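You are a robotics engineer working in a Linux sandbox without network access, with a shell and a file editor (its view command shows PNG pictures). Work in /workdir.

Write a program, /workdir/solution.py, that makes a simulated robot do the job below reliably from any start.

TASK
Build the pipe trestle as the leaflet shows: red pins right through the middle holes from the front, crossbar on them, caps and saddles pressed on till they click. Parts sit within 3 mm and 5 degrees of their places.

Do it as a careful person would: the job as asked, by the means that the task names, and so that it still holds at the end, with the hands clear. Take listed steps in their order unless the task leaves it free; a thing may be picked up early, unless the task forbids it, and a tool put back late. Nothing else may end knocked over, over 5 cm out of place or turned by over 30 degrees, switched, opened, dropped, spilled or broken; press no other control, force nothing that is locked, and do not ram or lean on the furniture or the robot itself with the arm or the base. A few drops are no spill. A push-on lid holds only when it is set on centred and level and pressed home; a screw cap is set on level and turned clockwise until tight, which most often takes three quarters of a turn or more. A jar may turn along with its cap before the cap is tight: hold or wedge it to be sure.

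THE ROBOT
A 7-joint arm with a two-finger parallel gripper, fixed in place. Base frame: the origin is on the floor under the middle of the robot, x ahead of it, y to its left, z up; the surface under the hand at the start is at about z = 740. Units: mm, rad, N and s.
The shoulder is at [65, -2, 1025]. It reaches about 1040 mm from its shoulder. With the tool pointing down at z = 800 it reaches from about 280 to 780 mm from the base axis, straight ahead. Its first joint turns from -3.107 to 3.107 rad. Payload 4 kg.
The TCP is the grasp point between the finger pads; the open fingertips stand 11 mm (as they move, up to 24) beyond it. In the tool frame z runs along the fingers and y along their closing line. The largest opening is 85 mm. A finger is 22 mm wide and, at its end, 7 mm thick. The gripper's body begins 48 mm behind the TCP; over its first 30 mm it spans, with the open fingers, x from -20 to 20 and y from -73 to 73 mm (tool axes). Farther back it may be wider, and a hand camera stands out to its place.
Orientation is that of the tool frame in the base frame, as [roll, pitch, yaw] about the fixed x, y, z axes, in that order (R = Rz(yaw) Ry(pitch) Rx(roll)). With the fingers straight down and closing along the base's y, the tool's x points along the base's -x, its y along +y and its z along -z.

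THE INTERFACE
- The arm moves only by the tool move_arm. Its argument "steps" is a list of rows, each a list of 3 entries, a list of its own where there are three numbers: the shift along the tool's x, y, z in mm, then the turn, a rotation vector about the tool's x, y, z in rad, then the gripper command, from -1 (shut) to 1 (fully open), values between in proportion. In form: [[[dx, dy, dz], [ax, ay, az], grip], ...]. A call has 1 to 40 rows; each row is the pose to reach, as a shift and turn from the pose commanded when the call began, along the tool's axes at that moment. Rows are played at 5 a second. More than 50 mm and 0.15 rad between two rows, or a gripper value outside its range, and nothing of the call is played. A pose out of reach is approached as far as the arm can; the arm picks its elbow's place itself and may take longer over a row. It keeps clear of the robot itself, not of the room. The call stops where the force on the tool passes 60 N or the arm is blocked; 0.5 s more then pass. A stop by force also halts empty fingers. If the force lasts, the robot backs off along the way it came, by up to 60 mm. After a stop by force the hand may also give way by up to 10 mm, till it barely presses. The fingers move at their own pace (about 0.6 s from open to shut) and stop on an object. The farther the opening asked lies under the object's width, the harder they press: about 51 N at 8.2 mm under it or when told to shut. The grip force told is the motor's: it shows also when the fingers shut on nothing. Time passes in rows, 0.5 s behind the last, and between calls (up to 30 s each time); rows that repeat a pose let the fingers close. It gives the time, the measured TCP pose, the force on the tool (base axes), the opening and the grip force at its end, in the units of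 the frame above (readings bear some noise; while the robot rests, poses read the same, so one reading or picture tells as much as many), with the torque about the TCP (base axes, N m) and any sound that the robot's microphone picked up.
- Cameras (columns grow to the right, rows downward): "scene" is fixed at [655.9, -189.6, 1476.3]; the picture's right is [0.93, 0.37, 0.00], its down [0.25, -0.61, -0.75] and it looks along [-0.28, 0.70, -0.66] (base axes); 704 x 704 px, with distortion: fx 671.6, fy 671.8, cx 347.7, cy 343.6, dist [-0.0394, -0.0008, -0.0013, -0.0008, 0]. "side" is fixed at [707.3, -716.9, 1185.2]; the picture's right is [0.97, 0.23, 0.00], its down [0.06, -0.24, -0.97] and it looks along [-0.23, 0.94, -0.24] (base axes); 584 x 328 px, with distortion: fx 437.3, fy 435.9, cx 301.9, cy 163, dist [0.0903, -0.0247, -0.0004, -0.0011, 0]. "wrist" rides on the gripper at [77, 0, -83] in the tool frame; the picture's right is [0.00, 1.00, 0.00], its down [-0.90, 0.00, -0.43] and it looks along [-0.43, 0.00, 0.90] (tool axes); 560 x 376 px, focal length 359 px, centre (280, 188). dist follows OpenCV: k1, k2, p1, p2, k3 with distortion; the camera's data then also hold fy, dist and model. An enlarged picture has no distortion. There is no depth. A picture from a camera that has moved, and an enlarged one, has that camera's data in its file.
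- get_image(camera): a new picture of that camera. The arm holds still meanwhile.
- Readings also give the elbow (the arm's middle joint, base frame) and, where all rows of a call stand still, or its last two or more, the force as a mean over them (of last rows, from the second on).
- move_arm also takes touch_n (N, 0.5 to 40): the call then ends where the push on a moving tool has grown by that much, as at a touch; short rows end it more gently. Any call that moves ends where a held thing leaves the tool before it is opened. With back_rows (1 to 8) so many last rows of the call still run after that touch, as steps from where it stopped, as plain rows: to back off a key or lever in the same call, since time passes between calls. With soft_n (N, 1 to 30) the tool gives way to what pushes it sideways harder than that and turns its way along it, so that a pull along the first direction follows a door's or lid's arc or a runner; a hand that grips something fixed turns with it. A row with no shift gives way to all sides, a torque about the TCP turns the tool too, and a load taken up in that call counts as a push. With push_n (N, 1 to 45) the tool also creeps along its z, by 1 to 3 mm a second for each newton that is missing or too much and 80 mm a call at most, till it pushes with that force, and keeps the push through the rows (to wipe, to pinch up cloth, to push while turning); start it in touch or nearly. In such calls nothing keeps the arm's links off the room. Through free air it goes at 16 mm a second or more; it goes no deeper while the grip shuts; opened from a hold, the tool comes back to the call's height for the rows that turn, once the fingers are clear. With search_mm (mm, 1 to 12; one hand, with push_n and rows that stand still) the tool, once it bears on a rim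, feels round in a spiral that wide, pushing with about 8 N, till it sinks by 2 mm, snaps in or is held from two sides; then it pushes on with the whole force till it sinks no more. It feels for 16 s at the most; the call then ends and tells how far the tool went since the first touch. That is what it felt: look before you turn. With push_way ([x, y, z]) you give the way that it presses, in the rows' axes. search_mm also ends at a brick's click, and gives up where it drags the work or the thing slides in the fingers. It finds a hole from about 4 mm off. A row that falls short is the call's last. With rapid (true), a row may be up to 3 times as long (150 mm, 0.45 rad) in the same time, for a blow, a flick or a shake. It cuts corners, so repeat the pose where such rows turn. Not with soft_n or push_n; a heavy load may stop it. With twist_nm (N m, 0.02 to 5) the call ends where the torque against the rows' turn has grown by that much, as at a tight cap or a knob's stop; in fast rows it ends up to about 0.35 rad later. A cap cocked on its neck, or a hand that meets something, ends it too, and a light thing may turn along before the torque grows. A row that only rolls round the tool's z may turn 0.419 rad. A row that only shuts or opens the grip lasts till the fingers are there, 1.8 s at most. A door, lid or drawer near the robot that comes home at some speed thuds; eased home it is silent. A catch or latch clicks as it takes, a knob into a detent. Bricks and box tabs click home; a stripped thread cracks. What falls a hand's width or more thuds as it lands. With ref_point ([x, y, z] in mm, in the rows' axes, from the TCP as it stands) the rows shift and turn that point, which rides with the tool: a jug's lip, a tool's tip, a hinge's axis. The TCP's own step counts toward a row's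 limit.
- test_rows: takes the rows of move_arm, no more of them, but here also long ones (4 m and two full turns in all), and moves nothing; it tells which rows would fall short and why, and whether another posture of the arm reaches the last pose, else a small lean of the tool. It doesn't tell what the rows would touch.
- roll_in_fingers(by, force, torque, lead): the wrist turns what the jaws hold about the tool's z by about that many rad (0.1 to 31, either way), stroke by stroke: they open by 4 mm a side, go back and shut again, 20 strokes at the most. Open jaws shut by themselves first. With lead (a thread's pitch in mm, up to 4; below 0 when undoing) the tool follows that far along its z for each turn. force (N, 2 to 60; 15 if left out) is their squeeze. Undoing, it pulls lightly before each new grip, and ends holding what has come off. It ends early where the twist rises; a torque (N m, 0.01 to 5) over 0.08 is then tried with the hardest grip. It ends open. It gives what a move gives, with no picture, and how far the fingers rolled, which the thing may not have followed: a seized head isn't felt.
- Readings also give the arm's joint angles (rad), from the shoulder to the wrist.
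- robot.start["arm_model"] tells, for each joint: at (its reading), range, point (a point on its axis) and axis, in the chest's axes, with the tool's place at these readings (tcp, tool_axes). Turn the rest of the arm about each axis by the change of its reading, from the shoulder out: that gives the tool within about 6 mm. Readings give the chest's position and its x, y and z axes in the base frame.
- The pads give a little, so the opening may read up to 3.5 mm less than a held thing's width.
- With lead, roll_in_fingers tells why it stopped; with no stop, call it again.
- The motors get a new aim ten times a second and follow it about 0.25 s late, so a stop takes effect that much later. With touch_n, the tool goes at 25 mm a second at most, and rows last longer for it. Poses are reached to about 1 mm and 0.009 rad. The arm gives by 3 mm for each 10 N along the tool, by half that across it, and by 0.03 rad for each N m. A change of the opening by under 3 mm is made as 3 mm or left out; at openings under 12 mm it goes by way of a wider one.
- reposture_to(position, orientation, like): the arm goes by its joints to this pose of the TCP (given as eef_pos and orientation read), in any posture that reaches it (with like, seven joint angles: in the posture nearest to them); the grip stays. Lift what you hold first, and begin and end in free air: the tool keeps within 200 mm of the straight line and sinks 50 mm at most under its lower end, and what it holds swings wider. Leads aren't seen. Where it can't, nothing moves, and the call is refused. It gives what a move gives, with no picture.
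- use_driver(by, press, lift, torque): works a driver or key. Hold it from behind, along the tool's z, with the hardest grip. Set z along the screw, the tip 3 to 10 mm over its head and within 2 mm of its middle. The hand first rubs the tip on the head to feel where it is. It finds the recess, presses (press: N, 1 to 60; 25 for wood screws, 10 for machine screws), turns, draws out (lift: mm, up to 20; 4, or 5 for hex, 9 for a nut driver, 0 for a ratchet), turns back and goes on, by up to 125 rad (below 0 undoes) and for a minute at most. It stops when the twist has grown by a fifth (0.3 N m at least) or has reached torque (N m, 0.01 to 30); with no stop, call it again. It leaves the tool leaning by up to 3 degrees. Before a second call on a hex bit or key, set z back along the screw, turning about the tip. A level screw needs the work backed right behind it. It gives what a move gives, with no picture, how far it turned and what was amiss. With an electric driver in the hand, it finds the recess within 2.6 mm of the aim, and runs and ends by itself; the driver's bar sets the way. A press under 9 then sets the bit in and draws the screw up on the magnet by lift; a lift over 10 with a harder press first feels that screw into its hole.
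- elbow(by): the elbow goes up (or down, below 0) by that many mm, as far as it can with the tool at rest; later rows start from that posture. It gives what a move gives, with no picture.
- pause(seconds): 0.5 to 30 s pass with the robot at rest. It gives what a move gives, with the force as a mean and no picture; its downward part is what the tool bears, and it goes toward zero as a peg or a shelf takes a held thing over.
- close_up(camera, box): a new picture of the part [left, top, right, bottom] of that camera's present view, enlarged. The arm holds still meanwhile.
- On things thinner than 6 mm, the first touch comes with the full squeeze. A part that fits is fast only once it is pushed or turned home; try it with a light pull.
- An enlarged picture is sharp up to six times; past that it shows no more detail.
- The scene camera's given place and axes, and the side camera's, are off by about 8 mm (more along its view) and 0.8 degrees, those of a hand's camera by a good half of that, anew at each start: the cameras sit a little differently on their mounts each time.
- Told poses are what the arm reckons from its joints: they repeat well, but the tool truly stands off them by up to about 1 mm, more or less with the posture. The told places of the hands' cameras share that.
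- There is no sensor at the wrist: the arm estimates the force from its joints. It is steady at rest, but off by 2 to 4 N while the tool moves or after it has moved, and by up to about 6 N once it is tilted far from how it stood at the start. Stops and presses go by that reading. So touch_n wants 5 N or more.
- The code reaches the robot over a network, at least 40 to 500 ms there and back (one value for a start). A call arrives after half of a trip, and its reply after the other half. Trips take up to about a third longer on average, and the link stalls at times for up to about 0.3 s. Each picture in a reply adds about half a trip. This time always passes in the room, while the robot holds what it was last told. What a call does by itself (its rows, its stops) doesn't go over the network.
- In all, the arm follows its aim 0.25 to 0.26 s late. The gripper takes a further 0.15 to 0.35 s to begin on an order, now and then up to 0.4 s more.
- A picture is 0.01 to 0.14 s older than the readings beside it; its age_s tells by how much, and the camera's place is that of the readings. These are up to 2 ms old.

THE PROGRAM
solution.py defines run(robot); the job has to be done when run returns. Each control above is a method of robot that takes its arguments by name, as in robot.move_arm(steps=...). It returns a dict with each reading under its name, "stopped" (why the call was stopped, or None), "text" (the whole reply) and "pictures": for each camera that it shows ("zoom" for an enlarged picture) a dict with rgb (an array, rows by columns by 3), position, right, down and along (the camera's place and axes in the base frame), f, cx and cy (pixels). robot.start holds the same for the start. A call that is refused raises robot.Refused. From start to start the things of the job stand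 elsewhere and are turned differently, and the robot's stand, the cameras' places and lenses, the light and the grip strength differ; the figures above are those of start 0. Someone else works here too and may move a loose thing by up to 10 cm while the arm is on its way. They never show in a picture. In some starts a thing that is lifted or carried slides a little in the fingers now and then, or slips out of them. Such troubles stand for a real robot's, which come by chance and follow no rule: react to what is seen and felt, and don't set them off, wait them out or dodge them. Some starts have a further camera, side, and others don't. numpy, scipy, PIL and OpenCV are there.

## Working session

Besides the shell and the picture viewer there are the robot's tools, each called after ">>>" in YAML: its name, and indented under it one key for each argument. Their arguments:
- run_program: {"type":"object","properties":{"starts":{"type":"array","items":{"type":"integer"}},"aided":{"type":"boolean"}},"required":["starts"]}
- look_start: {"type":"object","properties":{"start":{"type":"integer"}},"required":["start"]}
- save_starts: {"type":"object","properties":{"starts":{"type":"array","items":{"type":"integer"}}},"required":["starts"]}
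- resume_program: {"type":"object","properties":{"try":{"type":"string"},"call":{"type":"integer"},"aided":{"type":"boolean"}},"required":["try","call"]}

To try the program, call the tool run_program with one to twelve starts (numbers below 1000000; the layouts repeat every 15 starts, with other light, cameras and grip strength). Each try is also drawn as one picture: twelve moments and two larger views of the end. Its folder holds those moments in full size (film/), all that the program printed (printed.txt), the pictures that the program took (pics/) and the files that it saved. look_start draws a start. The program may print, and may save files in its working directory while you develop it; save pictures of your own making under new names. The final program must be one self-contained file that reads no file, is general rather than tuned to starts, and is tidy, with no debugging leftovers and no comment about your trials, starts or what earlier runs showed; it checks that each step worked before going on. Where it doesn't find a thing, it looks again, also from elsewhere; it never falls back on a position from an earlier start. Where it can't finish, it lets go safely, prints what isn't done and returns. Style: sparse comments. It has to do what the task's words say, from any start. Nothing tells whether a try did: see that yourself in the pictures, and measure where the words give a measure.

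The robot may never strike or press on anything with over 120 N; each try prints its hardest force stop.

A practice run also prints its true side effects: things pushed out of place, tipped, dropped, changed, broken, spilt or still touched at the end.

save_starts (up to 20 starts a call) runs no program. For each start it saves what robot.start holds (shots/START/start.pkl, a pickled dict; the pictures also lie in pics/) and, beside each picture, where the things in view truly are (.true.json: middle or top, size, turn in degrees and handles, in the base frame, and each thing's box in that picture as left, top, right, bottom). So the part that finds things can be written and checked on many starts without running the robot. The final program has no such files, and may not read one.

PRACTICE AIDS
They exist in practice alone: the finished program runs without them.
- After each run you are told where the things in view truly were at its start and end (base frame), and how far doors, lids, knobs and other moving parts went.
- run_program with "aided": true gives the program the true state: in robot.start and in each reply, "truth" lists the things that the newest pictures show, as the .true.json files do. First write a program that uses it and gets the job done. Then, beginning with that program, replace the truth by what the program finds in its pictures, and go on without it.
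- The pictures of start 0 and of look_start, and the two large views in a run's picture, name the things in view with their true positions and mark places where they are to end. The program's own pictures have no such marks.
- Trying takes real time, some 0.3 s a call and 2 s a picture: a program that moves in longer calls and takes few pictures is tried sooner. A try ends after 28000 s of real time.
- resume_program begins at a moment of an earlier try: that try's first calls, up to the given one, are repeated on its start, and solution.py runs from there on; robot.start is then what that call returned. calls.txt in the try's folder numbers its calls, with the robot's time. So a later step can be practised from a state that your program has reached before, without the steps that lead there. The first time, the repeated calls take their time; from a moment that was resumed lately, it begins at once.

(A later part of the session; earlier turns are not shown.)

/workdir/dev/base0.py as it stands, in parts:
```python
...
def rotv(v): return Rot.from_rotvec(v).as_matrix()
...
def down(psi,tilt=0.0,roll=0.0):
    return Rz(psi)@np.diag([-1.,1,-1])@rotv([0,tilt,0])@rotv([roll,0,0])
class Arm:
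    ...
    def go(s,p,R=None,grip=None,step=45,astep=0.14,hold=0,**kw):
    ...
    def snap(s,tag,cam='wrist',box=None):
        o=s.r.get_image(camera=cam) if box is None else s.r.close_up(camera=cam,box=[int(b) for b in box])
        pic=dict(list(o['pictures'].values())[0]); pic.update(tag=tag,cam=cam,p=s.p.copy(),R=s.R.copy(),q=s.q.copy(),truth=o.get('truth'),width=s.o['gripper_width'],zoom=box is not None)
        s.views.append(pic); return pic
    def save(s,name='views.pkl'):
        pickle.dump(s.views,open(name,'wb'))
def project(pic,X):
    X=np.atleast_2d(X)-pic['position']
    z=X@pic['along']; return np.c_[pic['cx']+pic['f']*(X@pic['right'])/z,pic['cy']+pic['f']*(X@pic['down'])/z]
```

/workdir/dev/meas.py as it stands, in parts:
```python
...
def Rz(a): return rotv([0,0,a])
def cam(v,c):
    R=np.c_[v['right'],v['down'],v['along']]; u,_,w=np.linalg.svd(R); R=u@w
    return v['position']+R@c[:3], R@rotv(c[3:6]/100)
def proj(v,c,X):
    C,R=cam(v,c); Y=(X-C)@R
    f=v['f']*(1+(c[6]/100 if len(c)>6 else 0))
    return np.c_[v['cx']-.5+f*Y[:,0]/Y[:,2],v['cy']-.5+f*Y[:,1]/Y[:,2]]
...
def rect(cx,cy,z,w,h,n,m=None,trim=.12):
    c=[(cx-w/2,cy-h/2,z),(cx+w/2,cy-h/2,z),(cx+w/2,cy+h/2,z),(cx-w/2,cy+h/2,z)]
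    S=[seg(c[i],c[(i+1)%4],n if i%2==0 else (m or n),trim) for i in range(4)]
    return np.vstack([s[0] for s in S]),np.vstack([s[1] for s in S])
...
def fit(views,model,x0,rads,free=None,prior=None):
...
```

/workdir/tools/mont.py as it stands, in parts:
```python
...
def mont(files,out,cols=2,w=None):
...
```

>>> run_program:
  starts: [4,13,10]
  aided: true

```text
start 4: the program ran to its end; ended at 49 s after 39 calls; force stops 0; side effects: none; picture: runs/005_start4/film.png
truly, at the start (base frame, mm): trestle foot middle [451.0, 326.0, 767.0], turned 136.0 degrees; sleeved crossbar middle [227.0, 370.0, 758.0], turned 127.0 degrees; trestle post middle [217.0, 266.0, 825.0], turned -104.0 degrees; locking pin middle [545.0, 99.0, 755.0], turned -72.0 degrees; trestle post middle [283.0, 506.0, 825.0], turned 162.0 degrees; locking pin middle [564.0, 42.0, 755.0], turned -72.0 degrees; post cap middle [648.0, 170.0, 750.0], turned 177.0 degrees; pipe saddle middle [687.0, 231.0, 755.0], turned 55.0 degrees; post cap middle [743.0, 181.0, 750.0], turned -73.0 degrees; pipe saddle middle [782.0, 281.0, 755.0], turned -10.0 degrees
truly, at the end (base frame, mm): trestle foot middle [451.0, 326.0, 767.0], turned 136.0 degrees; sleeved crossbar middle [227.0, 370.0, 758.0], turned 127.0 degrees; trestle post middle [217.0, 266.0, 825.0], turned -104.0 degrees; locking pin middle [545.0, 99.0, 755.0], turned -72.0 degrees; trestle post middle [283.0, 506.0, 825.0], turned 162.0 degrees; locking pin middle [564.0, 42.0, 755.0], turned -72.0 degrees; post cap middle [648.0, 170.0, 750.0], turned 177.0 degrees; pipe saddle middle [687.0, 231.0, 755.0], turned 55.0 degrees; post cap middle [743.0, 181.0, 750.0], turned -73.0 degrees;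 pipe saddle middle [782.0, 281.0, 755.0], turned -10.0 degrees; pin rest middle [551.0, 69.0, 748.0], turned -72.0 degrees; leaflet middle [623.0, 521.0, 873.0], turned -47.0 degrees
005  0.002  -0.0004] None F [0.7, 1.3, -1.7] q [1.21 0.26 0.09 1.63 0.29 1.19 1.71] w 85.3
go [433.3 348.5 996.5] err [ 0.3 -0.5 -0.1] [ 0.0026 -0.     -0.0044] None F [0.4, 0.3, -0.3] q [ 0.88  0.52  0.23  1.33 -0.12  1.31  1.59] w 85.3
go [ 488.2  420.1 1049.6] err [-11.2 -15.7 -11.8] [-0.0664  0.0007  0.0025] None F [1.3, 0.3, 0.8] q [ 0.75  0.97 -0.04  0.35  0.01  2.05  1.46] w 85.3
go [ 350.8  312.1 1049.6] err [-11.7 -14.9 -23.8] [-0.0666 -0.0002  0.0006] None F [1.0, 0.8, -0.7] q [ 0.77  0.03 -0.11  1.96  0.11  0.79  1.3 ] w 85.3
go [454.8 354.3 996.5] err [ -8.5 -13.2 -16. ] [-0.0475  0.0491 -0.0023] None F [1.0, -0.2, 0.7] q [ 0.76  0.49  0.06  1.43 -0.03  1.16  0.74] w 85.3
go [ 460.   392.4 1110.2] err [-15.1 -18.6 -14.1] [-0.0475  0.0491 -0.0023] None F [1.2, 0.9, 0.3] q [ 0.8   0.5   0.05  1.04 -0.02  1.54  0.68] w 85.3
go [474.  343.  996.5] err [ -9.1 -13.7 -15.6] [0.0055 0.065  0.0014] None F [0.2, -0.4, -0.6] q [ 0.81  0.51  0.21  1.4  -0.11  1.18  0.05] w 85.3
go [ 419.9  303.  1064.7] err [-12.3 -15.9 -20.3] [0.0051 0.065  0.0013] None F [1.1, 0.1, -0.8] q [ 0.88  0.1   0.21  1.82 -0.01  0.85 -0.04] w 85.3
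go [ 538.4  390.6 1046.8] err [-11.8 -15.7 -10.4] [ 0.0055  0.068  -0.0006] None F [1.3, -0.1, -1.3] q [ 0.72  0.9   0.23  0.49 -0.19  1.9   0.02] w 85.3
go [479.2 321.3 996.5] err [ -9.1 -13.4 -15.6] [0.0525 0.0421 0.0015] None F [0.6, 0.8, 0.7] q [ 0.91  0.5   0.43  1.44 -0.23  1.18 -0.61] w 85.3
go [ 517.1  315.1 1110.1] err [-15.2 -18.  -14.8] [0.0525 0.0401 0.0015] None F [1.6, 0.4, 0.5] q [ 0.81  0.5   0.43  1.07 -0.22  1.55 -0.6 ] w 85.3
go [469.6 304.3 996.5] err [ -9.  -13.4 -16.8] [ 0.0686  0.0039 -0.0016] None F [2.1, -0.1, -0.3] q [ 1.01  0.48  0.59  1.52 -0.3   1.16 -1.23] w 85.3
go [ 417.7  230.4 1049.6] err [-11.4 -15.  -22.9] [ 0.0626  0.003  -0.0036] None F [0.0, 1.2, -1.0] q [ 1.11  0.02  0.62  1.98 -0.12  0.79 -1.27] w 85.3
go [ 550.6  344.  1049.6] err [-11.9 -15.9 -11.8] [0.0674 0.0018 0.0011] None F [1.0, 0.9, -0.5] q [ 0.66  0.96  0.3   0.38 -0.21  2.05 -1.4 ] w 85.3
go [ 451.4  275.  1062.8] err [-12.  -16.1 -20.1] [ 0.0506 -0.04    0.0016] None F [2.1, 2.5, 0.0] q [ 0.92  0.33  0.46  1.49 -0.17  1.29 -2.  ] w 85.3
go [451.2 297.4 996.5] err [ -9.  -13.7 -18.1] [ 0.0506 -0.04    0.0016] None F [1.5, 1.0, 0.0] q [ 0.93  0.42  0.44  1.58 -0.2   1.12 -2.02] w 85.3
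go [ 452.   189.9 1034.5] err [-10.5 -14.6 -22.9] [ 0.0501 -0.0465 -0.0181] None F [1.8, 2.1, -1.5] q [ 0.54  0.22  0.43  1.81 -0.49  1.09 -1.45] w 85.3

start 13: the program ran to its end; ended at 43 s after 39 calls; force stops 0; side effects: none; picture: runs/005_start13/film.png
truly, at the start (base frame, mm): trestle foot middle [364.0, 304.0, 767.0], turned 131.0 degrees; sleeved crossbar middle [140.0, 507.0, 758.0], turned -52.0 degrees; trestle post middle [303.0, 495.0, 825.0], turned -112.0 degrees; locking pin middle [532.0, 128.0, 755.0], turned -46.0 degrees; trestle post middle [314.0, 639.0, 825.0], turned 123.0 degrees; locking pin middle [573.0, 84.0, 755.0], turned -46.0 degrees; post cap middle [488.0, 314.0, 750.0], turned -68.0 degrees; pipe saddle middle [574.0, 304.0, 755.0], turned -44.0 degrees; post cap middle [597.0, 215.0, 750.0], turned -66.0 degrees; pipe saddle middle [684.0, 211.0, 755.0], turned -9.0 degrees
truly, at the end (base frame, mm): trestle foot middle [364.0, 304.0, 767.0], turned 131.0 degrees; sleeved crossbar middle [140.0, 507.0, 758.0], turned -52.0 degrees; trestle post middle [303.0, 495.0, 825.0], turned -112.0 degrees; locking pin middle [532.0, 128.0, 755.0], turned -46.0 degrees; trestle post middle [314.0, 639.0, 825.0], turned 123.0 degrees; locking pin middle [573.0, 84.0, 755.0], turned -46.0 degrees; post cap middle [488.0, 314.0, 750.0], turned -68.0 degrees; pipe saddle middle [574.0, 304.0, 755.0], turned -44.0 degrees; post cap middle [597.0, 215.0, 750.0], turned -66.0 degrees; pipe saddle middle [684.0, 211.0, 755.0], turned -9.0 degrees; pin rest middle [550.0, 104.0, 748.0], turned -46.0 degrees
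rr [ 0.  -0.5 -0. ] [-0.001   0.002   0.0019] None F [0.2, -1.4, -1.3] q [1.36 0.11 0.03 1.83 0.32 1.18 1.58] w 85.2
go [344.4 324.8 996.5] err [-0.2 -0.  -0. ] [-0.0004 -0.      0.002 ] None F [-1.1, 0.6, -0.9] q [ 1.03  0.34  0.26  1.62 -0.09  1.2   1.57] w 85.2
go [ 392.6  401.1 1049.6] err [-0.1 -0.4 -0.2] [-0.0014 -0.0013  0.0025] None F [-1.2, 2.4, -0.2] q [ 0.94  0.78  0.23  0.72 -0.17  1.95  1.54] w 85.2
go [ 265.4  281.1 1049.6] err [-0.1 -0.2 -0.6] [-0.0026  0.0003 -0.001 ] None F [-1.6, 1.0, -0.5] q [ 1.16 -0.1   0.14  1.99  0.11  0.96  1.26] w 85.2
go [365.3 332.6 996.5] err [ 0.3 -0.7 -0.9] [ 0.0056 -0.002  -0.    ] None F [-1.6, 0.5, 1.1] q [ 1.04  0.39  0.32  1.55 -0.13  1.23  0.83] w 85.2
go [ 366.9  370.9 1110.2] err [ 0.1 -0.1 -0.1] [ 0.0036 -0.     -0.    ] None F [-1.7, 0.6, -2.5] q [ 1.08  0.42  0.34  1.14 -0.14  1.61  0.76] w 85.2
go [385.4 323.  996.5] err [ 0.  -0.2  0.2] [ 0.0036 -0.002  -0.001 ] None F [-1.1, 1.9, 1.0] q [ 1.1   0.42  0.48  1.53 -0.2   1.24  0.14] w 85.2
go [ 335.1  278.3 1064.7] err [ 0.2  0.  -0.3] [0.0033 0.     0.0009] None F [0.5, -1.4, -2.0] q [ 1.26 -0.02  0.46  1.87  0.04  1.   -0.09] w 85.2
go [ 445.3  376.3 1046.8] err [-0.5  0.  -0.2] [ 0.0008 -0.001   0.001 ] None F [-2.1, 1.3, -1.1] q [ 0.95  0.77  0.5   0.78 -0.32  1.85  0.13] w 85.2
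go [392.5 301.9 996.5] err [ 0.1 -0.2 -0.4] [0.0056 0.002  0.002 ] None F [-2.3, 2.1, -0.1] q [ 1.24  0.43  0.75  1.58 -0.31  1.25 -0.51] w 85.2
go [ 430.8  299.1 1110.2] err [-0.1 -0.8 -0.4] [ 0.0036 -0.     -0.    ] None F [0.1, 0.7, -1.3] q [ 1.13  0.45  0.78  1.18 -0.31  1.63 -0.49] w 85.2
go [384.5 284.  996.5] err [-0.4 -0.7 -0.2] [-0.0016  0.     -0.003 ] None F [-0.5, 1.2, 0.0] q [ 1.36  0.44  0.94  1.64 -0.37  1.26 -1.12] w 85.2
go [ 339.5  205.8 1049.6] err [0.1 0.4 0. ] [-0.0034 -0.0013  0.0025] None F [-0.7, 1.4, -2.1] q [ 1.56 -0.18  0.84  2.    0.13  0.97 -1.54] w 85.2
go [ 461.5  331.  1049.6] err [-0.3 -0.3 -0.5] [-0.0026  0.0015 -0.0048] None F [-1.7, 3.0, -0.5] q [ 0.95  0.83  0.76  0.73 -0.43  2.   -1.2 ] w 85.2
go [ 369.   253.2 1062.8] err [-0.1 -0.   0. ] [-0.0036  0.     -0.    ] None F [0.7, 1.7, -0.9] q [ 1.47  0.32  1.09  1.58 -0.29  1.42 -1.84] w 85.2
go [366.8 275.5 996.5] err [ 0.  -0.5 -0.1] [-0.0036  0.     -0.    ] None F [-1.2, 0.1, 0.3] q [ 1.45  0.41  1.03  1.7  -0.37  1.25 -1.81] w 85.2
go [ 377.3  168.5 1034.5] err [ 0.  -0.4  0.2] [-0.0019 -0.001  -0.001 ] None F [-1.1, 1.1, -2.4] q [ 1.16  0.14  1.07  1.86 -0.45  1.25 -1.42] w 85.2

start 10: the program ran to its end; ended at 43 s after 39 calls; force stops 0; side effects: none; picture: runs/005_start10/film.png
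truly, at the start (base frame, mm): trestle foot middle [512.0, -19.0, 767.0], turned -90.0 degrees; sleeved crossbar middle [359.0, -70.0, 758.0], turned 118.0 degrees; trestle post middle [568.0, 202.0, 825.0], turned -13.0 degrees; locking pin middle [415.0, -251.0, 755.0], turned -102.0 degrees; trestle post middle [612.0, 270.0, 825.0], turned 151.0 degrees; locking pin middle [403.0, -309.0, 755.0], turned -102.0 degrees; post cap middle [513.0, -293.0, 750.0], turned 118.0 degrees; pipe saddle middle [543.0, -217.0, 755.0], turned -66.0 degrees; post cap middle [459.0, -387.0, 750.0], turned -104.0 degrees; pipe saddle middle [700.0, -355.0, 755.0], turned 34.0 degrees
truly, at the end (base frame, mm): trestle foot middle [512.0, -19.0, 767.0], turned -90.0 degrees; sleeved crossbar middle [359.0, -70.0, 758.0], turned 118.0 degrees; trestle post middle [568.0, 202.0, 825.0], turned -13.0 degrees; locking pin middle [415.0, -251.0, 755.0], turned -102.0 degrees; trestle post middle [612.0, 270.0, 825.0], turned 151.0 degrees; locking pin middle [403.0, -309.0, 755.0], turned -102.0 degrees; post cap middle [513.0, -293.0, 750.0], turned 118.0 degrees; pipe saddle middle [543.0, -217.0, 755.0], turned -66.0 degrees; post cap middle [459.0, -387.0, 750.0], turned -104.0 degrees; pipe saddle middle [700.0, -355.0, 755.0], turned 34.0 degrees; pin rest middle [406.0, -279.0, 748.0], turned -102.0 degrees; leaflet middle [751.0, -63.0, 873.0], turned -97.0 degrees
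rr [-0.5  0.1  0.6] [0.0038 0.     0.0006] None F [0.2, -0.1, -1.0] q [-0.31  0.28 -1.    1.75  0.56  1.3   1.36] w 85.3
go [514.    9.5 996.5] err [ 0.3 -0.6 -0.5] [0.0036 0.     0.0006] None F [0.9, -0.6, -0.7] q [-0.49  0.51 -0.79  1.51  0.37  1.28  1.15] w 85.3
go [ 602.8   25.7 1049.6] err [ 0.1 -0.7 -0.3] [-0.0014 -0.0004 -0.0014] None F [-1.3, 0.8, 0.3] q [-0.08  0.91 -0.47  0.51  0.3   2.05  1.33] w 85.3
go [ 428.4   38.1 1049.6] err [ 0.2  0.2 -0.3] [-0.0006 -0.0002  0.0006] None F [0.9, -0.3, -0.5] q [-0.46 -0.03 -0.59  1.92  0.05  0.95  1.35] w 85.3
go [533.9  -0.6 996.5] err [ 0.1 -0.1 -0.5] [ 0.0016 -0.     -0.0034] None F [-0.5, -0.2, 0.7] q [-0.28  0.47 -0.44  1.45  0.2   1.26  0.53] w 85.3
go [ 563.3   24.1 1110.2] err [-0.4 -0.2 -0.6] [0.0016 0.002  0.0026] None F [0.3, -0.5, 1.2] q [-0.18  0.5  -0.43  1.03  0.2   1.64  0.51] w 85.3
go [540.5 -21.9 996.5] err [ 0.  -0.4  0.2] [ 0.0016 -0.002   0.0006] None F [-1.9, 0.4, -0.2] q [-0.2   0.46 -0.23  1.43  0.11  1.26 -0.14] w 85.3
go [ 473.5  -15.1 1064.7] err [-0.3  0.1 -0.8] [ 0.0004 -0.003   0.0006] None F [0.0, -0.4, 1.8] q [-0.26  0.06 -0.25  1.79  0.05  1.   -0.11] w 85.3
go [ 620.2  -29.9 1046.8] err [ 0.3 -0.2  0. ] [-0.0001  0.003  -0.0024] None F [-0.2, -0.8, 0.2] q [-0.12  0.84 -0.23  0.61  0.15  1.9  -0.11] w 85.3
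go [529.8 -41.4 996.5] err [-0.4  0.1 -0.3] [ 0.0016 -0.002  -0.0024] None F [0.8, 0.3, 0.5] q [-0.14  0.43 -0.08  1.48  0.03  1.24 -0.84] w 85.3
go [ 553.6  -71.5 1110.2] err [-0.3 -0.2 -0.2] [ 0.0016 -0.002  -0.0024] None F [0.0, -0.5, -2.1] q [-0.18  0.46 -0.05  1.06  0.02  1.62 -0.77] w 85.3
go [511.2 -47.6 996.5] err [-0.5  0.1 -0.1] [-0.0036  0.     -0.0014] None F [-0.7, -0.1, 2.0] q [-0.05  0.39  0.08  1.54 -0.03  1.22 -1.46] w 85.3
go [ 423.1  -67.4 1049.6] err [ 0.1 -0.2 -0.7] [-0.0014  0.0002  0.0006] None F [0.1, -0.3, 0.0] q [-0.13 -0.05  0.1   1.94 -0.07  0.96 -1.34] w 85.3
go [ 597.9  -72.6 1049.6] err [ 0.2  0.4 -0.2] [0.0014 0.002  0.0002] None F [-1.3, -0.9, 0.1] q [-0.1   0.87  0.09  0.53 -0.03  2.03 -1.45] w 85.3
go [ 478.   -57.  1062.8] err [-0.5 -0.2  0.2] [-0.0056 -0.005  -0.0004] None F [0.4, 0.5, 0.7] q [ 0.02  0.27  0.22  1.49 -0.07  1.39 -2.1 ] w 85.3
go [492.9 -40.3 996.5] err [-0.4 -0.1 -0.1] [-0.0006 -0.002  -0.0004] None F [0.7, 0.6, 2.0] q [ 0.05  0.34  0.21  1.61 -0.08  1.2  -2.13] w 85.3
go [ 421.3 -120.5 1034.5] err [ 0.  -0.4 -0.1] [ 0.0006 -0.004  -0.0033] None F [0.9, -1.4, -0.6] q [-0.32  0.14  0.28  1.8  -0.37  1.19 -1.56] w 85.3
```

```bash
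cd /workdir; cat > /tmp/m2.py <<'E'
import sys; sys.path.insert(0,'/workdir/dev')
from meas import *
names='c0 c1 c2 r0 r1 r2 df x y yaw z0 lw lh ly sin zs pw ph zp sx'.split()
def model(x,v):
    c=x[:7]; X,Y,yaw,z0,lw,lh,ly,si,zs,pw,ph,zp,sx=x[7:]
    parts=[(rect(0,ly,z0,lw,lh,16,5),1),(rect(-sx,0,zs,si,si,7),-1),(rect(sx,0,zs,si,si,7),-1),(rect(0,0,zp,pw,ph,20,8),0)]
    P=np.vstack([p[0][0] for p in parts]);D=np.vstack([p[0][1] for p in parts]);pol=np.concatenate([np.full(len(p[0][0]),p[1]) for p in parts])
    R=Rz(np.radians(yaw)); P=P@R.T+[X,Y,740]; D=D@R.T
    out=np.cross(D,[0,0,1]); vis=(pol!=0)|(((v['position']-P)*out).sum(1)<0)
    return P,D,pol,vis,c
for s,t in [(4,(451,326,136)),(13,(364,304,131)),(10,(512,-19,-90))]:
    F=pickle.load(open(f'/workdir/runs/005_start{s}/views.pkl','rb'))
    M=np.array([v['R'].T@(v['position']-v['p']) for v in F]); print(s,'mount mean',M.mean(0),'sd',M.std(0))
    A=np.vstack([np.c_[np.eye(3),v['R'].T] for v in F]); sol=np.linalg.lstsq(A,M.ravel(),rcond=None)[0]; print('  world-offset fit',sol,'res',(A@sol-M.ravel()).std())
    Q=np.array([Rot.from_matrix(v['R'].T@np.c_[v['right'],v['down'],v['along']]).as_rotvec() for v in F]); print('  rot',Q.mean(0),Q.std(0)*1000)
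    for mode in 'told','tcp':
        G=[dict(v) for v in F]
        if mode=='tcp':
            for v in G: v['position']=v['p']+v['R']@M.mean(0)
        x0=[0,0,0,0,0,0,0,*t,14,90.3,18.3,-30,34,55,300,90,13,100]
        x,r=fit(G,model,x0,[10,8,5,3],free=[0,1,2,3,4,5,7,8,9,10])
        x,r=fit(G,model,x,[3,2,1.5],free=[i for i in range(20) if i!=6])
        print(' ',mode,' '.join(f'{n}={a:.2f}' for n,a in zip(names,x))); print('   med',np.array([np.median(abs(k)) for k in r]).round(2), 'true mount',(G[0]['R'].T@(cam(G[0],x[:7])[0]-G[0]['position'])+M.mean(0)))
        if mode=='told': pickle.dump(x,open(f'/tmp/cal{s}.pkl','wb'))
E
python3 /tmp/m2.py
```

```text
4 mount mean [ 77.059  -0.005 -83.508] sd [1.009 0.958 0.27 ]
  world-offset fit [ 76.966  -0.095 -82.469   1.294  -0.302   1.123] res 0.1611020728604113
  rot [-0.349 -0.349  1.541] [1.268 1.398 0.379]
  told c0=-3.62 c1=0.26 c2=5.76 r0=0.08 r1=-0.77 r2=-0.01 df=0.00 x=452.85 y=325.43 yaw=136.32 z0=12.81 lw=90.60 lh=18.40 ly=-29.82 sin=33.94 zs=54.84 pw=300.54 ph=90.08 zp=11.71 sx=100.25
   med [0.1  0.15 0.22 0.14 0.18 0.15 0.11 0.23 0.14 0.16 0.08 0.19 0.17 0.26 0.14 0.15 0.06 0.25 0.48] true mount [ 74.342  -3.628 -78.423]
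  tcp c0=-3.89 c1=0.20 c2=6.67 r0=0.16 r1=-0.68 r2=-0.36 df=0.00 x=451.50 y=325.71 yaw=136.54 z0=11.72 lw=90.61 lh=18.41 ly=-29.83 sin=33.90 zs=53.83 pw=300.50 ph=90.02 zp=10.68 sx=100.24
   med [0.07 0.22 0.35 0.19 0.2  0.23 0.2  0.2  0.11 0.1  0.1  0.13 0.21 0.26 0.12 0.22 0.06 0.1  0.4 ] true mount [ 73.997  -3.898 -77.584]
13 mount mean [ 76.966  -0.12  -83.708] sd [1.251 1.277 0.297]
  world-offset fit [ 76.887   0.044 -82.398  -0.053   1.762   1.364] res 0.14665956177952374
  rot [-0.349 -0.349  1.542] [1.693 1.294 0.543]
  told c0=-6.35 c1=2.50 c2=-6.28 r0=-1.29 r1=0.52 r2=-0.46 df=0.00 x=363.59 y=306.53 yaw=131.50 z0=14.15 lw=90.74 lh=18.48 ly=-29.95 sin=34.19 zs=56.01 pw=300.00 ph=89.68 zp=13.31 sx=100.35
   med [0.17 0.14 0.23 0.15 0.2  0.14 0.13 0.14 0.16 0.11 0.12 0.21 0.23 0.14 0.3  0.21 0.14 0.16 0.44] true mount [ 77.403  -6.457 -90.458]
  tcp c0=-6.07 c1=2.39 c2=-4.82 r0=-1.20 r1=0.51 r2=-0.57 df=0.00 x=363.65 y=304.80 yaw=131.56 z0=12.98 lw=90.61 lh=18.45 ly=-29.91 sin=34.20 zs=54.80 pw=299.90 ph=89.73 zp=11.86 sx=100.21
   med [0.08 0.13 0.29 0.18 0.16 0.16 0.1  0.13 0.16 0.12 0.13 0.12 0.25 0.14 0.14 0.15 0.16 0.09 0.58] true mount [ 76.872  -6.186 -89.093]
10 mount mean [ 76.733   0.125 -83.756] sd [1.093 1.195 0.302]
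  world-offset fit [ 76.89   -0.002 -83.017  -1.389  -0.876   0.719] res 0.16913194258925454
  rot [-0.349 -0.348  1.542] [1.912 1.669 0.739]
  told c0=4.94 c1=-3.96 c2=2.82 r0=0.05 r1=0.18 r2=-0.75 df=0.00 x=510.77 y=-19.45 yaw=-89.89 z0=12.58 lw=90.72 lh=18.58 ly=-30.21 sin=33.61 zs=55.13 pw=299.89 ph=89.47 zp=11.96 sx=99.96
   med [0.15 0.27 0.57 0.13 0.31 0.12 0.1  0.13 0.19 0.14 0.22 0.16 0.12 0.17 0.2  0.22 0.18 0.13 0.63] true mount [ 79.088   5.074 -79.513]
  tcp c0=5.25 c1=-4.35 c2=3.85 r0=0.06 r1=-0.02 r2=-0.07 df=0.00 x=512.15 y=-18.63 yaw=-90.31 z0=11.86 lw=90.55 lh=18.58 ly=-30.18 sin=33.56 zs=54.48 pw=299.46 ph=89.30 zp=11.30 sx=99.87
   med [0.08 0.38 0.28 0.19 0.2  0.19 0.09 0.14 0.12 0.12 0.22 0.1  0.13 0.26 0.17 0.26 0.2  0.19 0.68] true mount [ 78.998   5.386 -78.416]
```

```bash
cd /workdir; cat > /tmp/m3.py <<'E'
exec(open('/tmp/m2.py').read().split('for s,t in')[0])
a=np.radians(25.5)
for s,t in [(4,(451,326,136)),(13,(364,304,131)),(10,(512,-19,-90))]:
    F=pickle.load(open(f'/workdir/runs/005_start{s}/views.pkl','rb'))
    Rm=Rot.from_matrix([v['R'].T@np.c_[v['right'],v['down'],v['along']] for v in F]).mean().as_matrix()
    Q=np.array([Rot.from_matrix(v['R'].T@np.c_[v['right'],v['down'],v['along']]@Rm.T).as_rotvec() for v in F])*1000
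    A=np.vstack([np.c_[np.eye(3),v['R'].T] for v in F]); sol=np.linalg.lstsq(A,Q.ravel(),rcond=None)[0]; print(s,' rot world-offset fit',sol,'res',(A@sol-Q.ravel()).std(),Q.std())
    print((rotv(sol[:3]/1000)@Rm).round(4).tolist())
    for mode in 'tcp2',:
        G=[dict(v) for v in F]
        for v in G:
            v['position']=v['p']+v['R']@[77,0,-83.]
            v['right'],v['down'],v['along']=(v['R']@Rm).T
        x0=[0,0,0,0,0,0,0,*t,12,90.3,18.3,-30,34,54,300,90,11,100]
        x,r=fit(G,model,x0,[10,8,5,3],free=[0,1,2,3,4,5,7,8,9,10])
        x,r=fit(G,model,x,[3,2,1.5],free=[i for i in range(20) if i!=6])
        print(' ',mode,' '.join(f'{n}={a:.2f}' for n,a in zip(names,x))); print('   med',np.array([np.median(abs(k)) for k in r]).round(2), 'true mount',(G[0]['R'].T@(cam(G[0],x[:7])[0]-G[0]['position'])+[77,0,-83]))
        pickle.dump((x,Rm),open(f'/tmp/cal{s}.pkl','wb'))
        out=[]
        for v in G:
            y,r=fit([v],model,x,[1.5,1.5],free=[7,8,9]); out.append(np.r_[y[7:10]-x[7:10]])
        print(np.array(out).T.round(2))
E
python3 /tmp/m3.py
```

```text
4  rot world-offset fit [ 0.209  0.046  2.642 -1.396 -0.727  2.577] res 0.5574958295207818 1.0041929105283158
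[[-0.0015, -0.9026, -0.4305], [1.0, -0.0014, -0.0007], [0.0, -0.4305, 0.9026]]
  tcp2 c0=-3.22 c1=0.90 c2=5.87 r0=0.31 r1=-0.95 r2=0.21 df=0.00 x=451.23 y=326.24 yaw=136.15 z0=11.53 lw=90.74 lh=18.44 ly=-29.91 sin=34.01 zs=53.85 pw=300.92 ph=90.15 zp=10.44 sx=100.28
   med [0.1  0.06 0.15 0.19 0.13 0.23 0.31 0.09 0.14 0.16 0.23 0.11 0.13 0.16 0.27 0.1  0.22 0.21 0.21] true mount [ 73.657  -3.22  -78.086]
[[-0.    0.11  0.31 -0.04 -0.19  0.16  0.37 -0.05 -0.21 -0.07 -0.02  0.03 -0.23  0.   -0.06  0.01  0.28 -0.09  0.05]
 [ 0.15 -0.09 -0.27 -0.2   0.06  0.27  0.02  0.01  0.16 -0.16  0.35  0.01  0.16  0.12 -0.4  -0.02 -0.31 -0.14  0.18]
 [-0.01  0.01 -0.04  0.06 -0.03  0.01  0.1   0.02  0.04  0.01 -0.03 -0.04 -0.    0.04 -0.02  0.06 -0.02 -0.02 -0.14]]
13  rot world-offset fit [ 0.013  0.193  0.731 -0.97   1.385  0.752] res 0.6069914709100567 1.1486954881898224
[[-0.0006, -0.9027, -0.4302], [1.0, -0.0005, -0.0002], [-0.0, -0.4302, 0.9027]]
  tcp2 c0=-5.86 c1=2.58 c2=-6.39 r0=-1.27 r1=0.36 r2=-0.19 df=0.00 x=364.21 y=305.11 yaw=131.33 z0=13.14 lw=90.81 lh=18.54 ly=-29.97 sin=34.04 zs=55.07 pw=300.32 ph=89.74 zp=12.21 sx=100.37
   med [0.29 0.26 0.15 0.14 0.23 0.15 0.47 0.17 0.26 0.27 0.12 0.3  0.09 0.21 0.32 0.18 0.13 0.19 0.18] true mount [ 77.423  -5.858 -89.88 ]
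[[ 0.42  0.27 -0.55 -0.14 -0.31  0.34 -0.47  0.21 -0.34 -0.21 -0.05  0.36 -0.05 -0.    0.01  0.25 -0.   -0.06  0.37]
 [ 0.26  0.26  0.54  0.17  0.02 -0.18 -0.3   0.13  0.25 -0.3   0.09  0.04 -0.06 -0.25  0.54 -0.15 -0.16 -0.16 -0.21]
 [ 0.06  0.05  0.03 -0.03 -0.05  0.05 -0.05 -0.06  0.04  0.04 -0.    0.01  0.03  0.01 -0.08 -0.    0.   -0.03 -0.11]]
10  rot world-offset fit [ 0.019 -0.249  1.199 -0.281 -2.18   1.215] res 0.5625908020677927 1.3850285615312725
[[-0.0004, -0.9027, -0.4303], [1.0, -0.0004, -0.0001], [-0.0, -0.4303, 0.9027]]
  tcp2 c0=5.66 c1=-3.16 c2=3.41 r0=0.17 r1=-0.05 r2=-0.48 df=0.00 x=511.28 y=-18.48 yaw=-90.08 z0=12.54 lw=90.44 lh=18.52 ly=-30.13 sin=33.59 zs=54.81 pw=299.12 ph=89.19 zp=11.83 sx=99.83
   med [0.14 0.15 0.82 0.13 0.24 0.16 0.1  0.39 0.1  0.12 0.17 0.16 0.13 0.17 0.16 0.16 0.14 0.14 0.85] true mount [ 78.389   5.658 -78.565]
[[-0.13 -0.1  -1.05 -0.02  0.31 -0.13 -0.05  0.7   0.    0.1   0.12  0.11 -0.13 -0.06  0.09 -0.08  0.1  -0.07  1.22]
 [ 0.08  0.12 -0.23 -0.34 -0.26 -0.04 -0.22  0.06 -0.19  0.1  -0.23  0.19  0.08  0.5  -0.07  0.01  0.36  0.09  0.27]
 [-0.    0.02 -0.09  0.01  0.15 -0.1  -0.03  0.11  0.01 -0.01  0.13  0.1   0.06 -0.09 -0.14  0.16 -0.07 -0.06 -0.25]]
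```

```bash
cd /workdir; cat > /tmp/m4.py <<'E'
import sys; sys.path.insert(0,'/workdir/dev')
from meas import *
V=pickle.load(open('/workdir/runs/003_start4/views.pkl','rb'))
c=np.array([-3.22,0.9,5.87,0.31,-0.95,0.21,0])
def tag(t): return [v for v in V if v['tag']==t]
def place(P,D,X,Y,yaw):
    R=Rz(np.radians(yaw)); return P@R.T+[X,Y,740], D@R.T
def cat(parts): return np.vstack([p[0][0] for p in parts]),np.vstack([p[0][1] for p in parts]),np.concatenate([np.full(len(p[0][0]),p[1]) for p in parts])
c=np.array([-2.83,0.62,6.55,0.17,-1.03,0.21,0])
def rectify(v,o,ex,ey,w,h,s,grid=5):
    xs=np.arange(-w/2,w/2,1/s); ys=np.arange(h/2,-h/2,-1/s); X,Y=np.meshgrid(xs,ys)
    P=o+X.reshape(-1,1)*ex+Y.reshape(-1,1)*ey; uv=proj(v,c,P).astype(np.float32)
    im=cv2.remap(np.ascontiguousarray(v['rgb'][:,:,::-1]),uv[:,0].reshape(X.shape),uv[:,1].reshape(X.shape),cv2.INTER_CUBIC)
    for gx in np.arange(-(w//2//grid)*grid,w/2,grid):
        for gy in np.arange(-(h//2//grid)*grid,h/2,grid):
            cv2.circle(im,(int((gx+w/2)*s),int((h/2-gy)*s)),2 if gx==0 or gy==0 else 1,(0,255,255) if gx==0 or gy==0 else (255,0,255),-1)
    return im
# post
def mpost(x,v):
    X,Y,yaw,z,so,si=x; P,D,pol=cat([(rect(0,0,z,so,so,10),1),(rect(0,0,z,si,si,10),-1)]); P,D=place(P,D,X,Y,yaw); return P,D,pol,pol!=0,c
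x,r=fit(tag('trestle post_z'),mpost,[218.5,265.5,-104,170,30,26],[6,4,2],free=[0,1,2,3]);x,r=fit(tag('trestle post_z'),mpost,x,[2,1,1]); print('post',x,[np.median(abs(k)).round(2) for k in r]); xp=x
def mbar(x,v):
    X,Y,yaw,z,so,si,sx,zt,hx,hw,hh=x; P,D,pol=cat([(rect(k*sx,0,z,so,so,10),1) for k in(-1,1)]+[(rect(k*sx,0,z,si,si,10),-1) for k in(-1,1)]+[(rect(k*hx,0,zt,hw,hh,5,trim=.2),-1) for k in(-1,1)]); P,D=place(P,D,X,Y,yaw); return P,D,pol,pol!=0,c
x,r=fit(tag('sleeved crossbar'),mbar,[228.5,369.5,127,36,37,33,100,33,35,14,9],[5,4,2],free=[0,1,2,3,7,8]);x,r=fit(tag('sleeved crossbar'),mbar,x,[2,1,1]); print('bar',x,[np.median(abs(k)).round(2) for k in r]); xb=x
ims=[]
ex=lambda a:np.array([np.cos(np.radians(a)),np.sin(np.radians(a)),0]); Z=np.array([0,0,1.])
v=tag('sleeved crossbar')[2]
for k in range(4):
    a=xp[2]+90*k
    if ex(a)@(v['position']-[xp[0],xp[1],0])>60: ims.append(rectify(v,np.array([xp[0],xp[1],825])+15*ex(a),Z,ex(a+90),190,50,4.4))
ims.append(rectify(tag('locking pin_z')[1],np.array([546.5,98.5,755]),ex(18),ex(108),105,28,8))
v=tag('sleeved crossbar')[1]; ims.append(rectify(v,np.array([xb[0],xb[1],740+xb[7]]),ex(xb[2]),ex(xb[2]+90),250,60,3.36))
v=tag('trestle post_z')[0]; ims.append(rectify(v,np.array([xb[0],xb[1],776])+100*ex(xb[2]+180),ex(xb[2]),ex(xb[2]+90),140,44,6))
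v=tag('sleeved crossbar')[2]; ims.append(rectify(v,np.array([xb[0],xb[1],758])+15*ex(xb[2]+90),ex(xb[2]),Z,250,60,3.36))
v=tag('locking pin_z')[0]; ims.append(rectify(v,np.array([546.5,98.5,755]),ex(18),ex(108),105,28,8))
mont(ims,'/tmp/a.png',2)
ims=[rectify(tag('pipe saddle_z')[1],np.array([688.5,230.5,771]),ex(55),ex(145),56,56,7),
rectify(tag('pipe saddle_z')[2],np.array([688.5,230.5,755])-20*ex(55),ex(145),Z,56,56,7),
rectify(tag('pipe saddle_z')[2],np.array([688.5,230.5,755])+18.5*ex(145),ex(55),Z,56,56,7),
rectify(tag('post cap_z')[2],np.array([649.5,169.5,750])+17*ex(177),ex(87),Z,56,56,7)]
mont(ims,'/tmp/b.png',4)
E
python3 /tmp/m4.py
```

```text
post [ 218.295  266.015 -104.698  170.502   30.159   26.034] [np.float64(0.17), np.float64(0.08), np.float64(0.07)]
bar [228.588 369.536 126.437  36.542  37.245  32.257 100.053  33.799  36.008  16.613   8.607] [np.float64(0.19), np.float64(0.22), np.float64(0.21)]
```

View /tmp/a.png

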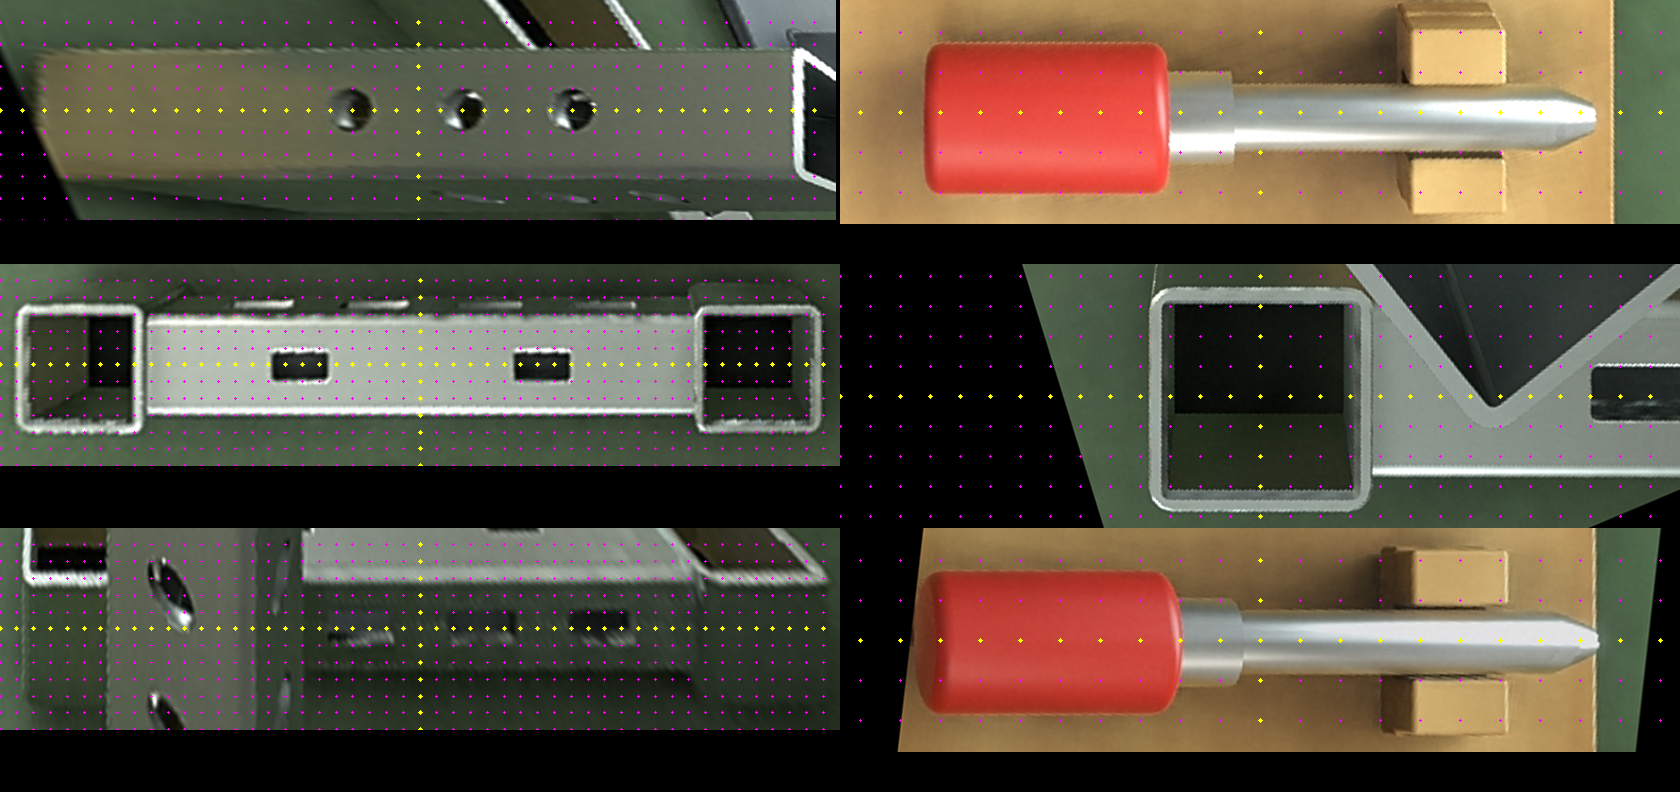

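View /tmp/b.png

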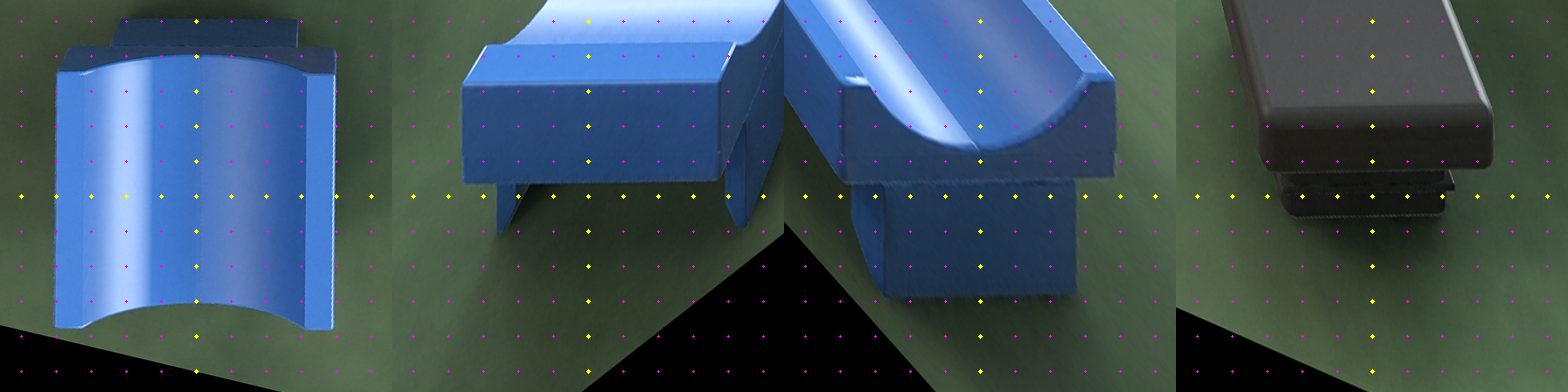

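```bash
cd /workdir; cat dev/base0.py > solution.py; cat >> solution.py <<'E'
def run(robot):
    np.set_printoptions(precision=4,suppress=True,linewidth=170)
    a=Arm(robot); T=robot.start['truth']; S=robot.start['pictures']['side']
    get=lambda n:[t for t in T if t['name']==n]
    def side(tag,c,half):
        u,v=project(S,c)[0]; h=half*S['f']/np.linalg.norm(S['position']-c)
        a.snap(tag,'side',[u-h*1.78,v-h,u+h*1.78,v+h])
    p=np.array([520,100,1020.]); d=p-S['position']; az=np.arctan2(d[1],d[0])
    a.go(p,down(az-np.pi),hold=2); side('yz open',p+[0,0,70],110)
    a.go(p,down(az-np.pi),grip=-0.3,hold=5); side('yz 30',p+[0,0,70],110)
    a.go(p,down(az-np.pi),grip=-1,hold=5); side('yz shut',p+[0,0,70],110); a.snap('shut')
    a.go(p,down(az-np.pi*1.5),hold=2); side('xz',p+[0,0,70],110); side('xz',p+[0,0,170],220)
    for name,z,k in [('pipe saddle',771,0),('post cap',772,0)]:
        t=get(name)[0]; c=np.array(t['centre']); psi=np.radians(t['yaw'])
        psi=psi+np.pi*round((-2.8-psi)/np.pi)
        a.go([c[0],c[1],950],down(psi),grip=0.4); a.go([c[0],c[1],z],hold=2); a.go([c[0],c[1],z],grip=-1,hold=6); print(a.o['text'])
        a.go([c[0],c[1],950]); a.snap('held')
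        q=np.array([520,0,1130.])
        a.go(q,down(az-np.pi*1.5),hold=2); side('held',q+[0,0,-10],40)
        a.go(q,down(az-np.pi),hold=2); side('held',q+[0,0,-10],40)
        a.go(q+[0,0,70],down(az-np.pi,0.8),hold=2); side('held',q+[0,0,60],40)
        a.go([c[0],c[1],950],down(psi)); a.go([c[0],c[1],z+1],hold=2); a.go([c[0],c[1],z+1],grip=0.4,hold=4); a.go([c[0],c[1],950])
    o=a.go([900,0,1000],down(-3)); print(o['text'])
    a.save()
E
```

```text
(no output)
```

>>> run_program:
  starts: [4]
  aided: true

```text
start 4: the program crashed; ended at 14 s after 10 calls; force stops 0; side effects: none; picture: runs/006_start4/film.png
truly, at the start (base frame, mm): trestle foot middle [451.0, 326.0, 767.0], turned 136.0 degrees; sleeved crossbar middle [227.0, 370.0, 758.0], turned 127.0 degrees; trestle post middle [217.0, 266.0, 825.0], turned -104.0 degrees; locking pin middle [545.0, 99.0, 755.0], turned -72.0 degrees; trestle post middle [283.0, 506.0, 825.0], turned 162.0 degrees; locking pin middle [564.0, 42.0, 755.0], turned -72.0 degrees; post cap middle [648.0, 170.0, 750.0], turned 177.0 degrees; pipe saddle middle [687.0, 231.0, 755.0], turned 55.0 degrees; post cap middle [743.0, 181.0, 750.0], turned -73.0 degrees; pipe saddle middle [782.0, 281.0, 755.0], turned -10.0 degrees
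truly, at the end (base frame, mm): trestle foot middle [451.0, 326.0, 767.0], turned 136.0 degrees; sleeved crossbar middle [227.0, 370.0, 758.0], turned 127.0 degrees; trestle post middle [217.0, 266.0, 825.0], turned -104.0 degrees; locking pin middle [545.0, 99.0, 755.0], turned -72.0 degrees; trestle post middle [283.0, 506.0, 825.0], turned 162.0 degrees; locking pin middle [564.0, 42.0, 755.0], turned -72.0 degrees; post cap middle [648.0, 170.0, 750.0], turned 177.0 degrees; pipe saddle middle [687.0, 231.0, 755.0], turned 55.0 degrees; post cap middle [743.0, 181.0, 750.0], turned -73.0 degrees; pipe saddle middle [782.0, 281.0, 755.0], turned -10.0 degrees; pin rest middle [551.0, 69.0, 748.0], turned -72.0 degrees; nut carton middle [781.0, -60.0, 749.0], turned 42.0 degrees; washer carton middle [859.0, 18.0, 749.0], turned 42.0 degrees
go [ 520.  100. 1020.] err [ 0.6  0.3 -0.2] [ 0.0016 -0.002   0.0008] None F [1.7, 1.8, -2.0] q [ 0.51  0.43  0.46  1.43 -0.19  1.33  1.63] w 85.3
go [ 520.  100. 1020.] err [0.4 0.5 0. ] [ 0.0016 -0.002  -0.0002] None F [1.7, 1.7, -2.0] q [ 0.51  0.43  0.46  1.44 -0.19  1.33  1.63] w 29.6
go [ 520.  100. 1020.] err [0.4 0.5 0. ] [ 0.0016 -0.002  -0.0002] None F [1.8, 1.9, -2.0] q [ 0.51  0.43  0.46  1.44 -0.19  1.33  1.63] w 0.0
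go [ 520.  100. 1020.] err [ 0.4  0.1 -0.2] [ 0.0016 -0.     -0.001 ] None F [0.0, 0.1, -0.3] q [ 0.73  0.48  0.83  1.44 -0.36  1.37  0.22] w 0.0
Traceback (most recent call last):
  File "solution.py", line 47, in run
    a.go(p,down(az-np.pi*1.5),hold=2); side('xz',p+[0,0,70],110); side('xz',p+[0,0,170],220)
                                                                  ~~~~^^^^^^^^^^^^^^^^^^^^^^
  File "solution.py", line 42, in side
    a.snap(tag,'side',[u-h*1.78,v-h,u+h*1.78,v+h])
    ~~~~~~^^^^^^^^^^^^^^^^^^^^^^^^^^^^^^^^^^^^^^^^
  File "solution.py", line 28, in snap
    o=s.r.get_image(camera=cam) if box is None else s.r.close_up(camera=cam,box=[int(b) for b in box])
                                                    ~~~~~~~~~~~~^^^^^^^^^^^^^^^^^^^^^^^^^^^^^^^^^^^^^^
Refused: -122 is not a number from 0 to 328
```

```bash
cd /workdir; cat > /tmp/m5.py <<'E'
import sys,glob; sys.path.insert(0,'/workdir/dev')
from meas import *
V=pickle.load(open(sorted(glob.glob('/workdir/runs/*/views.pkl'))[-1],'rb'))
c=np.zeros(7)
def rectify(v,o,ex,ey,w,h,s,grid=10):
    xs=np.arange(-w/2,w/2,1/s); ys=np.arange(h/2,-h/2,-1/s); X,Y=np.meshgrid(xs,ys)
    P=o+X.reshape(-1,1)*ex+Y.reshape(-1,1)*ey; uv=proj(v,c,P).astype(np.float32)
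    im=cv2.remap(np.ascontiguousarray(v['rgb'][:,:,::-1]),uv[:,0].reshape(X.shape),uv[:,1].reshape(X.shape),cv2.INTER_CUBIC)
    for gx in np.arange(-(w//2//grid)*grid,w/2,grid):
        for gy in np.arange(-(h//2//grid)*grid,h/2,grid):
            big=gx%50==0 and gy%50==0
            cv2.circle(im,(int((gx+w/2)*s),int((h/2-gy)*s)),3 if big else 1,(0,255,255) if big else (255,0,255),-1)
    return im
ims=[rectify(v,v['p']-v['R'][:,2]*50,v['R'][:,1],-v['R'][:,2],200,200,2.6) for v in V[:3]]
v=V[4]; ims.append(rectify(v,v['p']-v['R'][:,2]*50,v['R'][:,0],-v['R'][:,2],240,200,2.17))
v=V[5]; ims.append(rectify(v,v['p']-v['R'][:,2]*150,v['R'][:,0],-v['R'][:,2],400,400,1.3))
ims.append(cv2.resize(V[3]['rgb'][:,:,::-1],(520,349)))
mont(ims,'/tmp/a.png',3)
mont([v['rgb'][:,:,::-1] for v in V[6:]],'/tmp/b.png',4,430)
E
python3 /tmp/m5.py; tail -16 $(ls -d runs/* | tail -1)/printed.txt | cut -c1-200
```

```text
  File "solution.py", line 47, in run
    a.go(p,down(az-np.pi*1.5),hold=2); side('xz',p+[0,0,70],110); side('xz',p+[0,0,170],220)
                                                                  ~~~~^^^^^^^^^^^^^^^^^^^^^^
  File "solution.py", line 42, in side
    a.snap(tag,'side',[u-h*1.78,v-h,u+h*1.78,v+h])
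    ~~~~~~^^^^^^^^^^^^^^^^^^^^^^^^^^^^^^^^^^^^^^^^
  File "solution.py", line 28, in snap
    o=s.r.get_image(camera=cam) if box is None else s.r.close_up(camera=cam,box=[int(b) for b in box])
                                                    ~~~~~~~~~~~~^^^^^^^^^^^^^^^^^^^^^^^^^^^^^^^^^^^^^^
           ~~~~~~~~~~~~^^
Refused: -122 is not a number from 0 to 328
```

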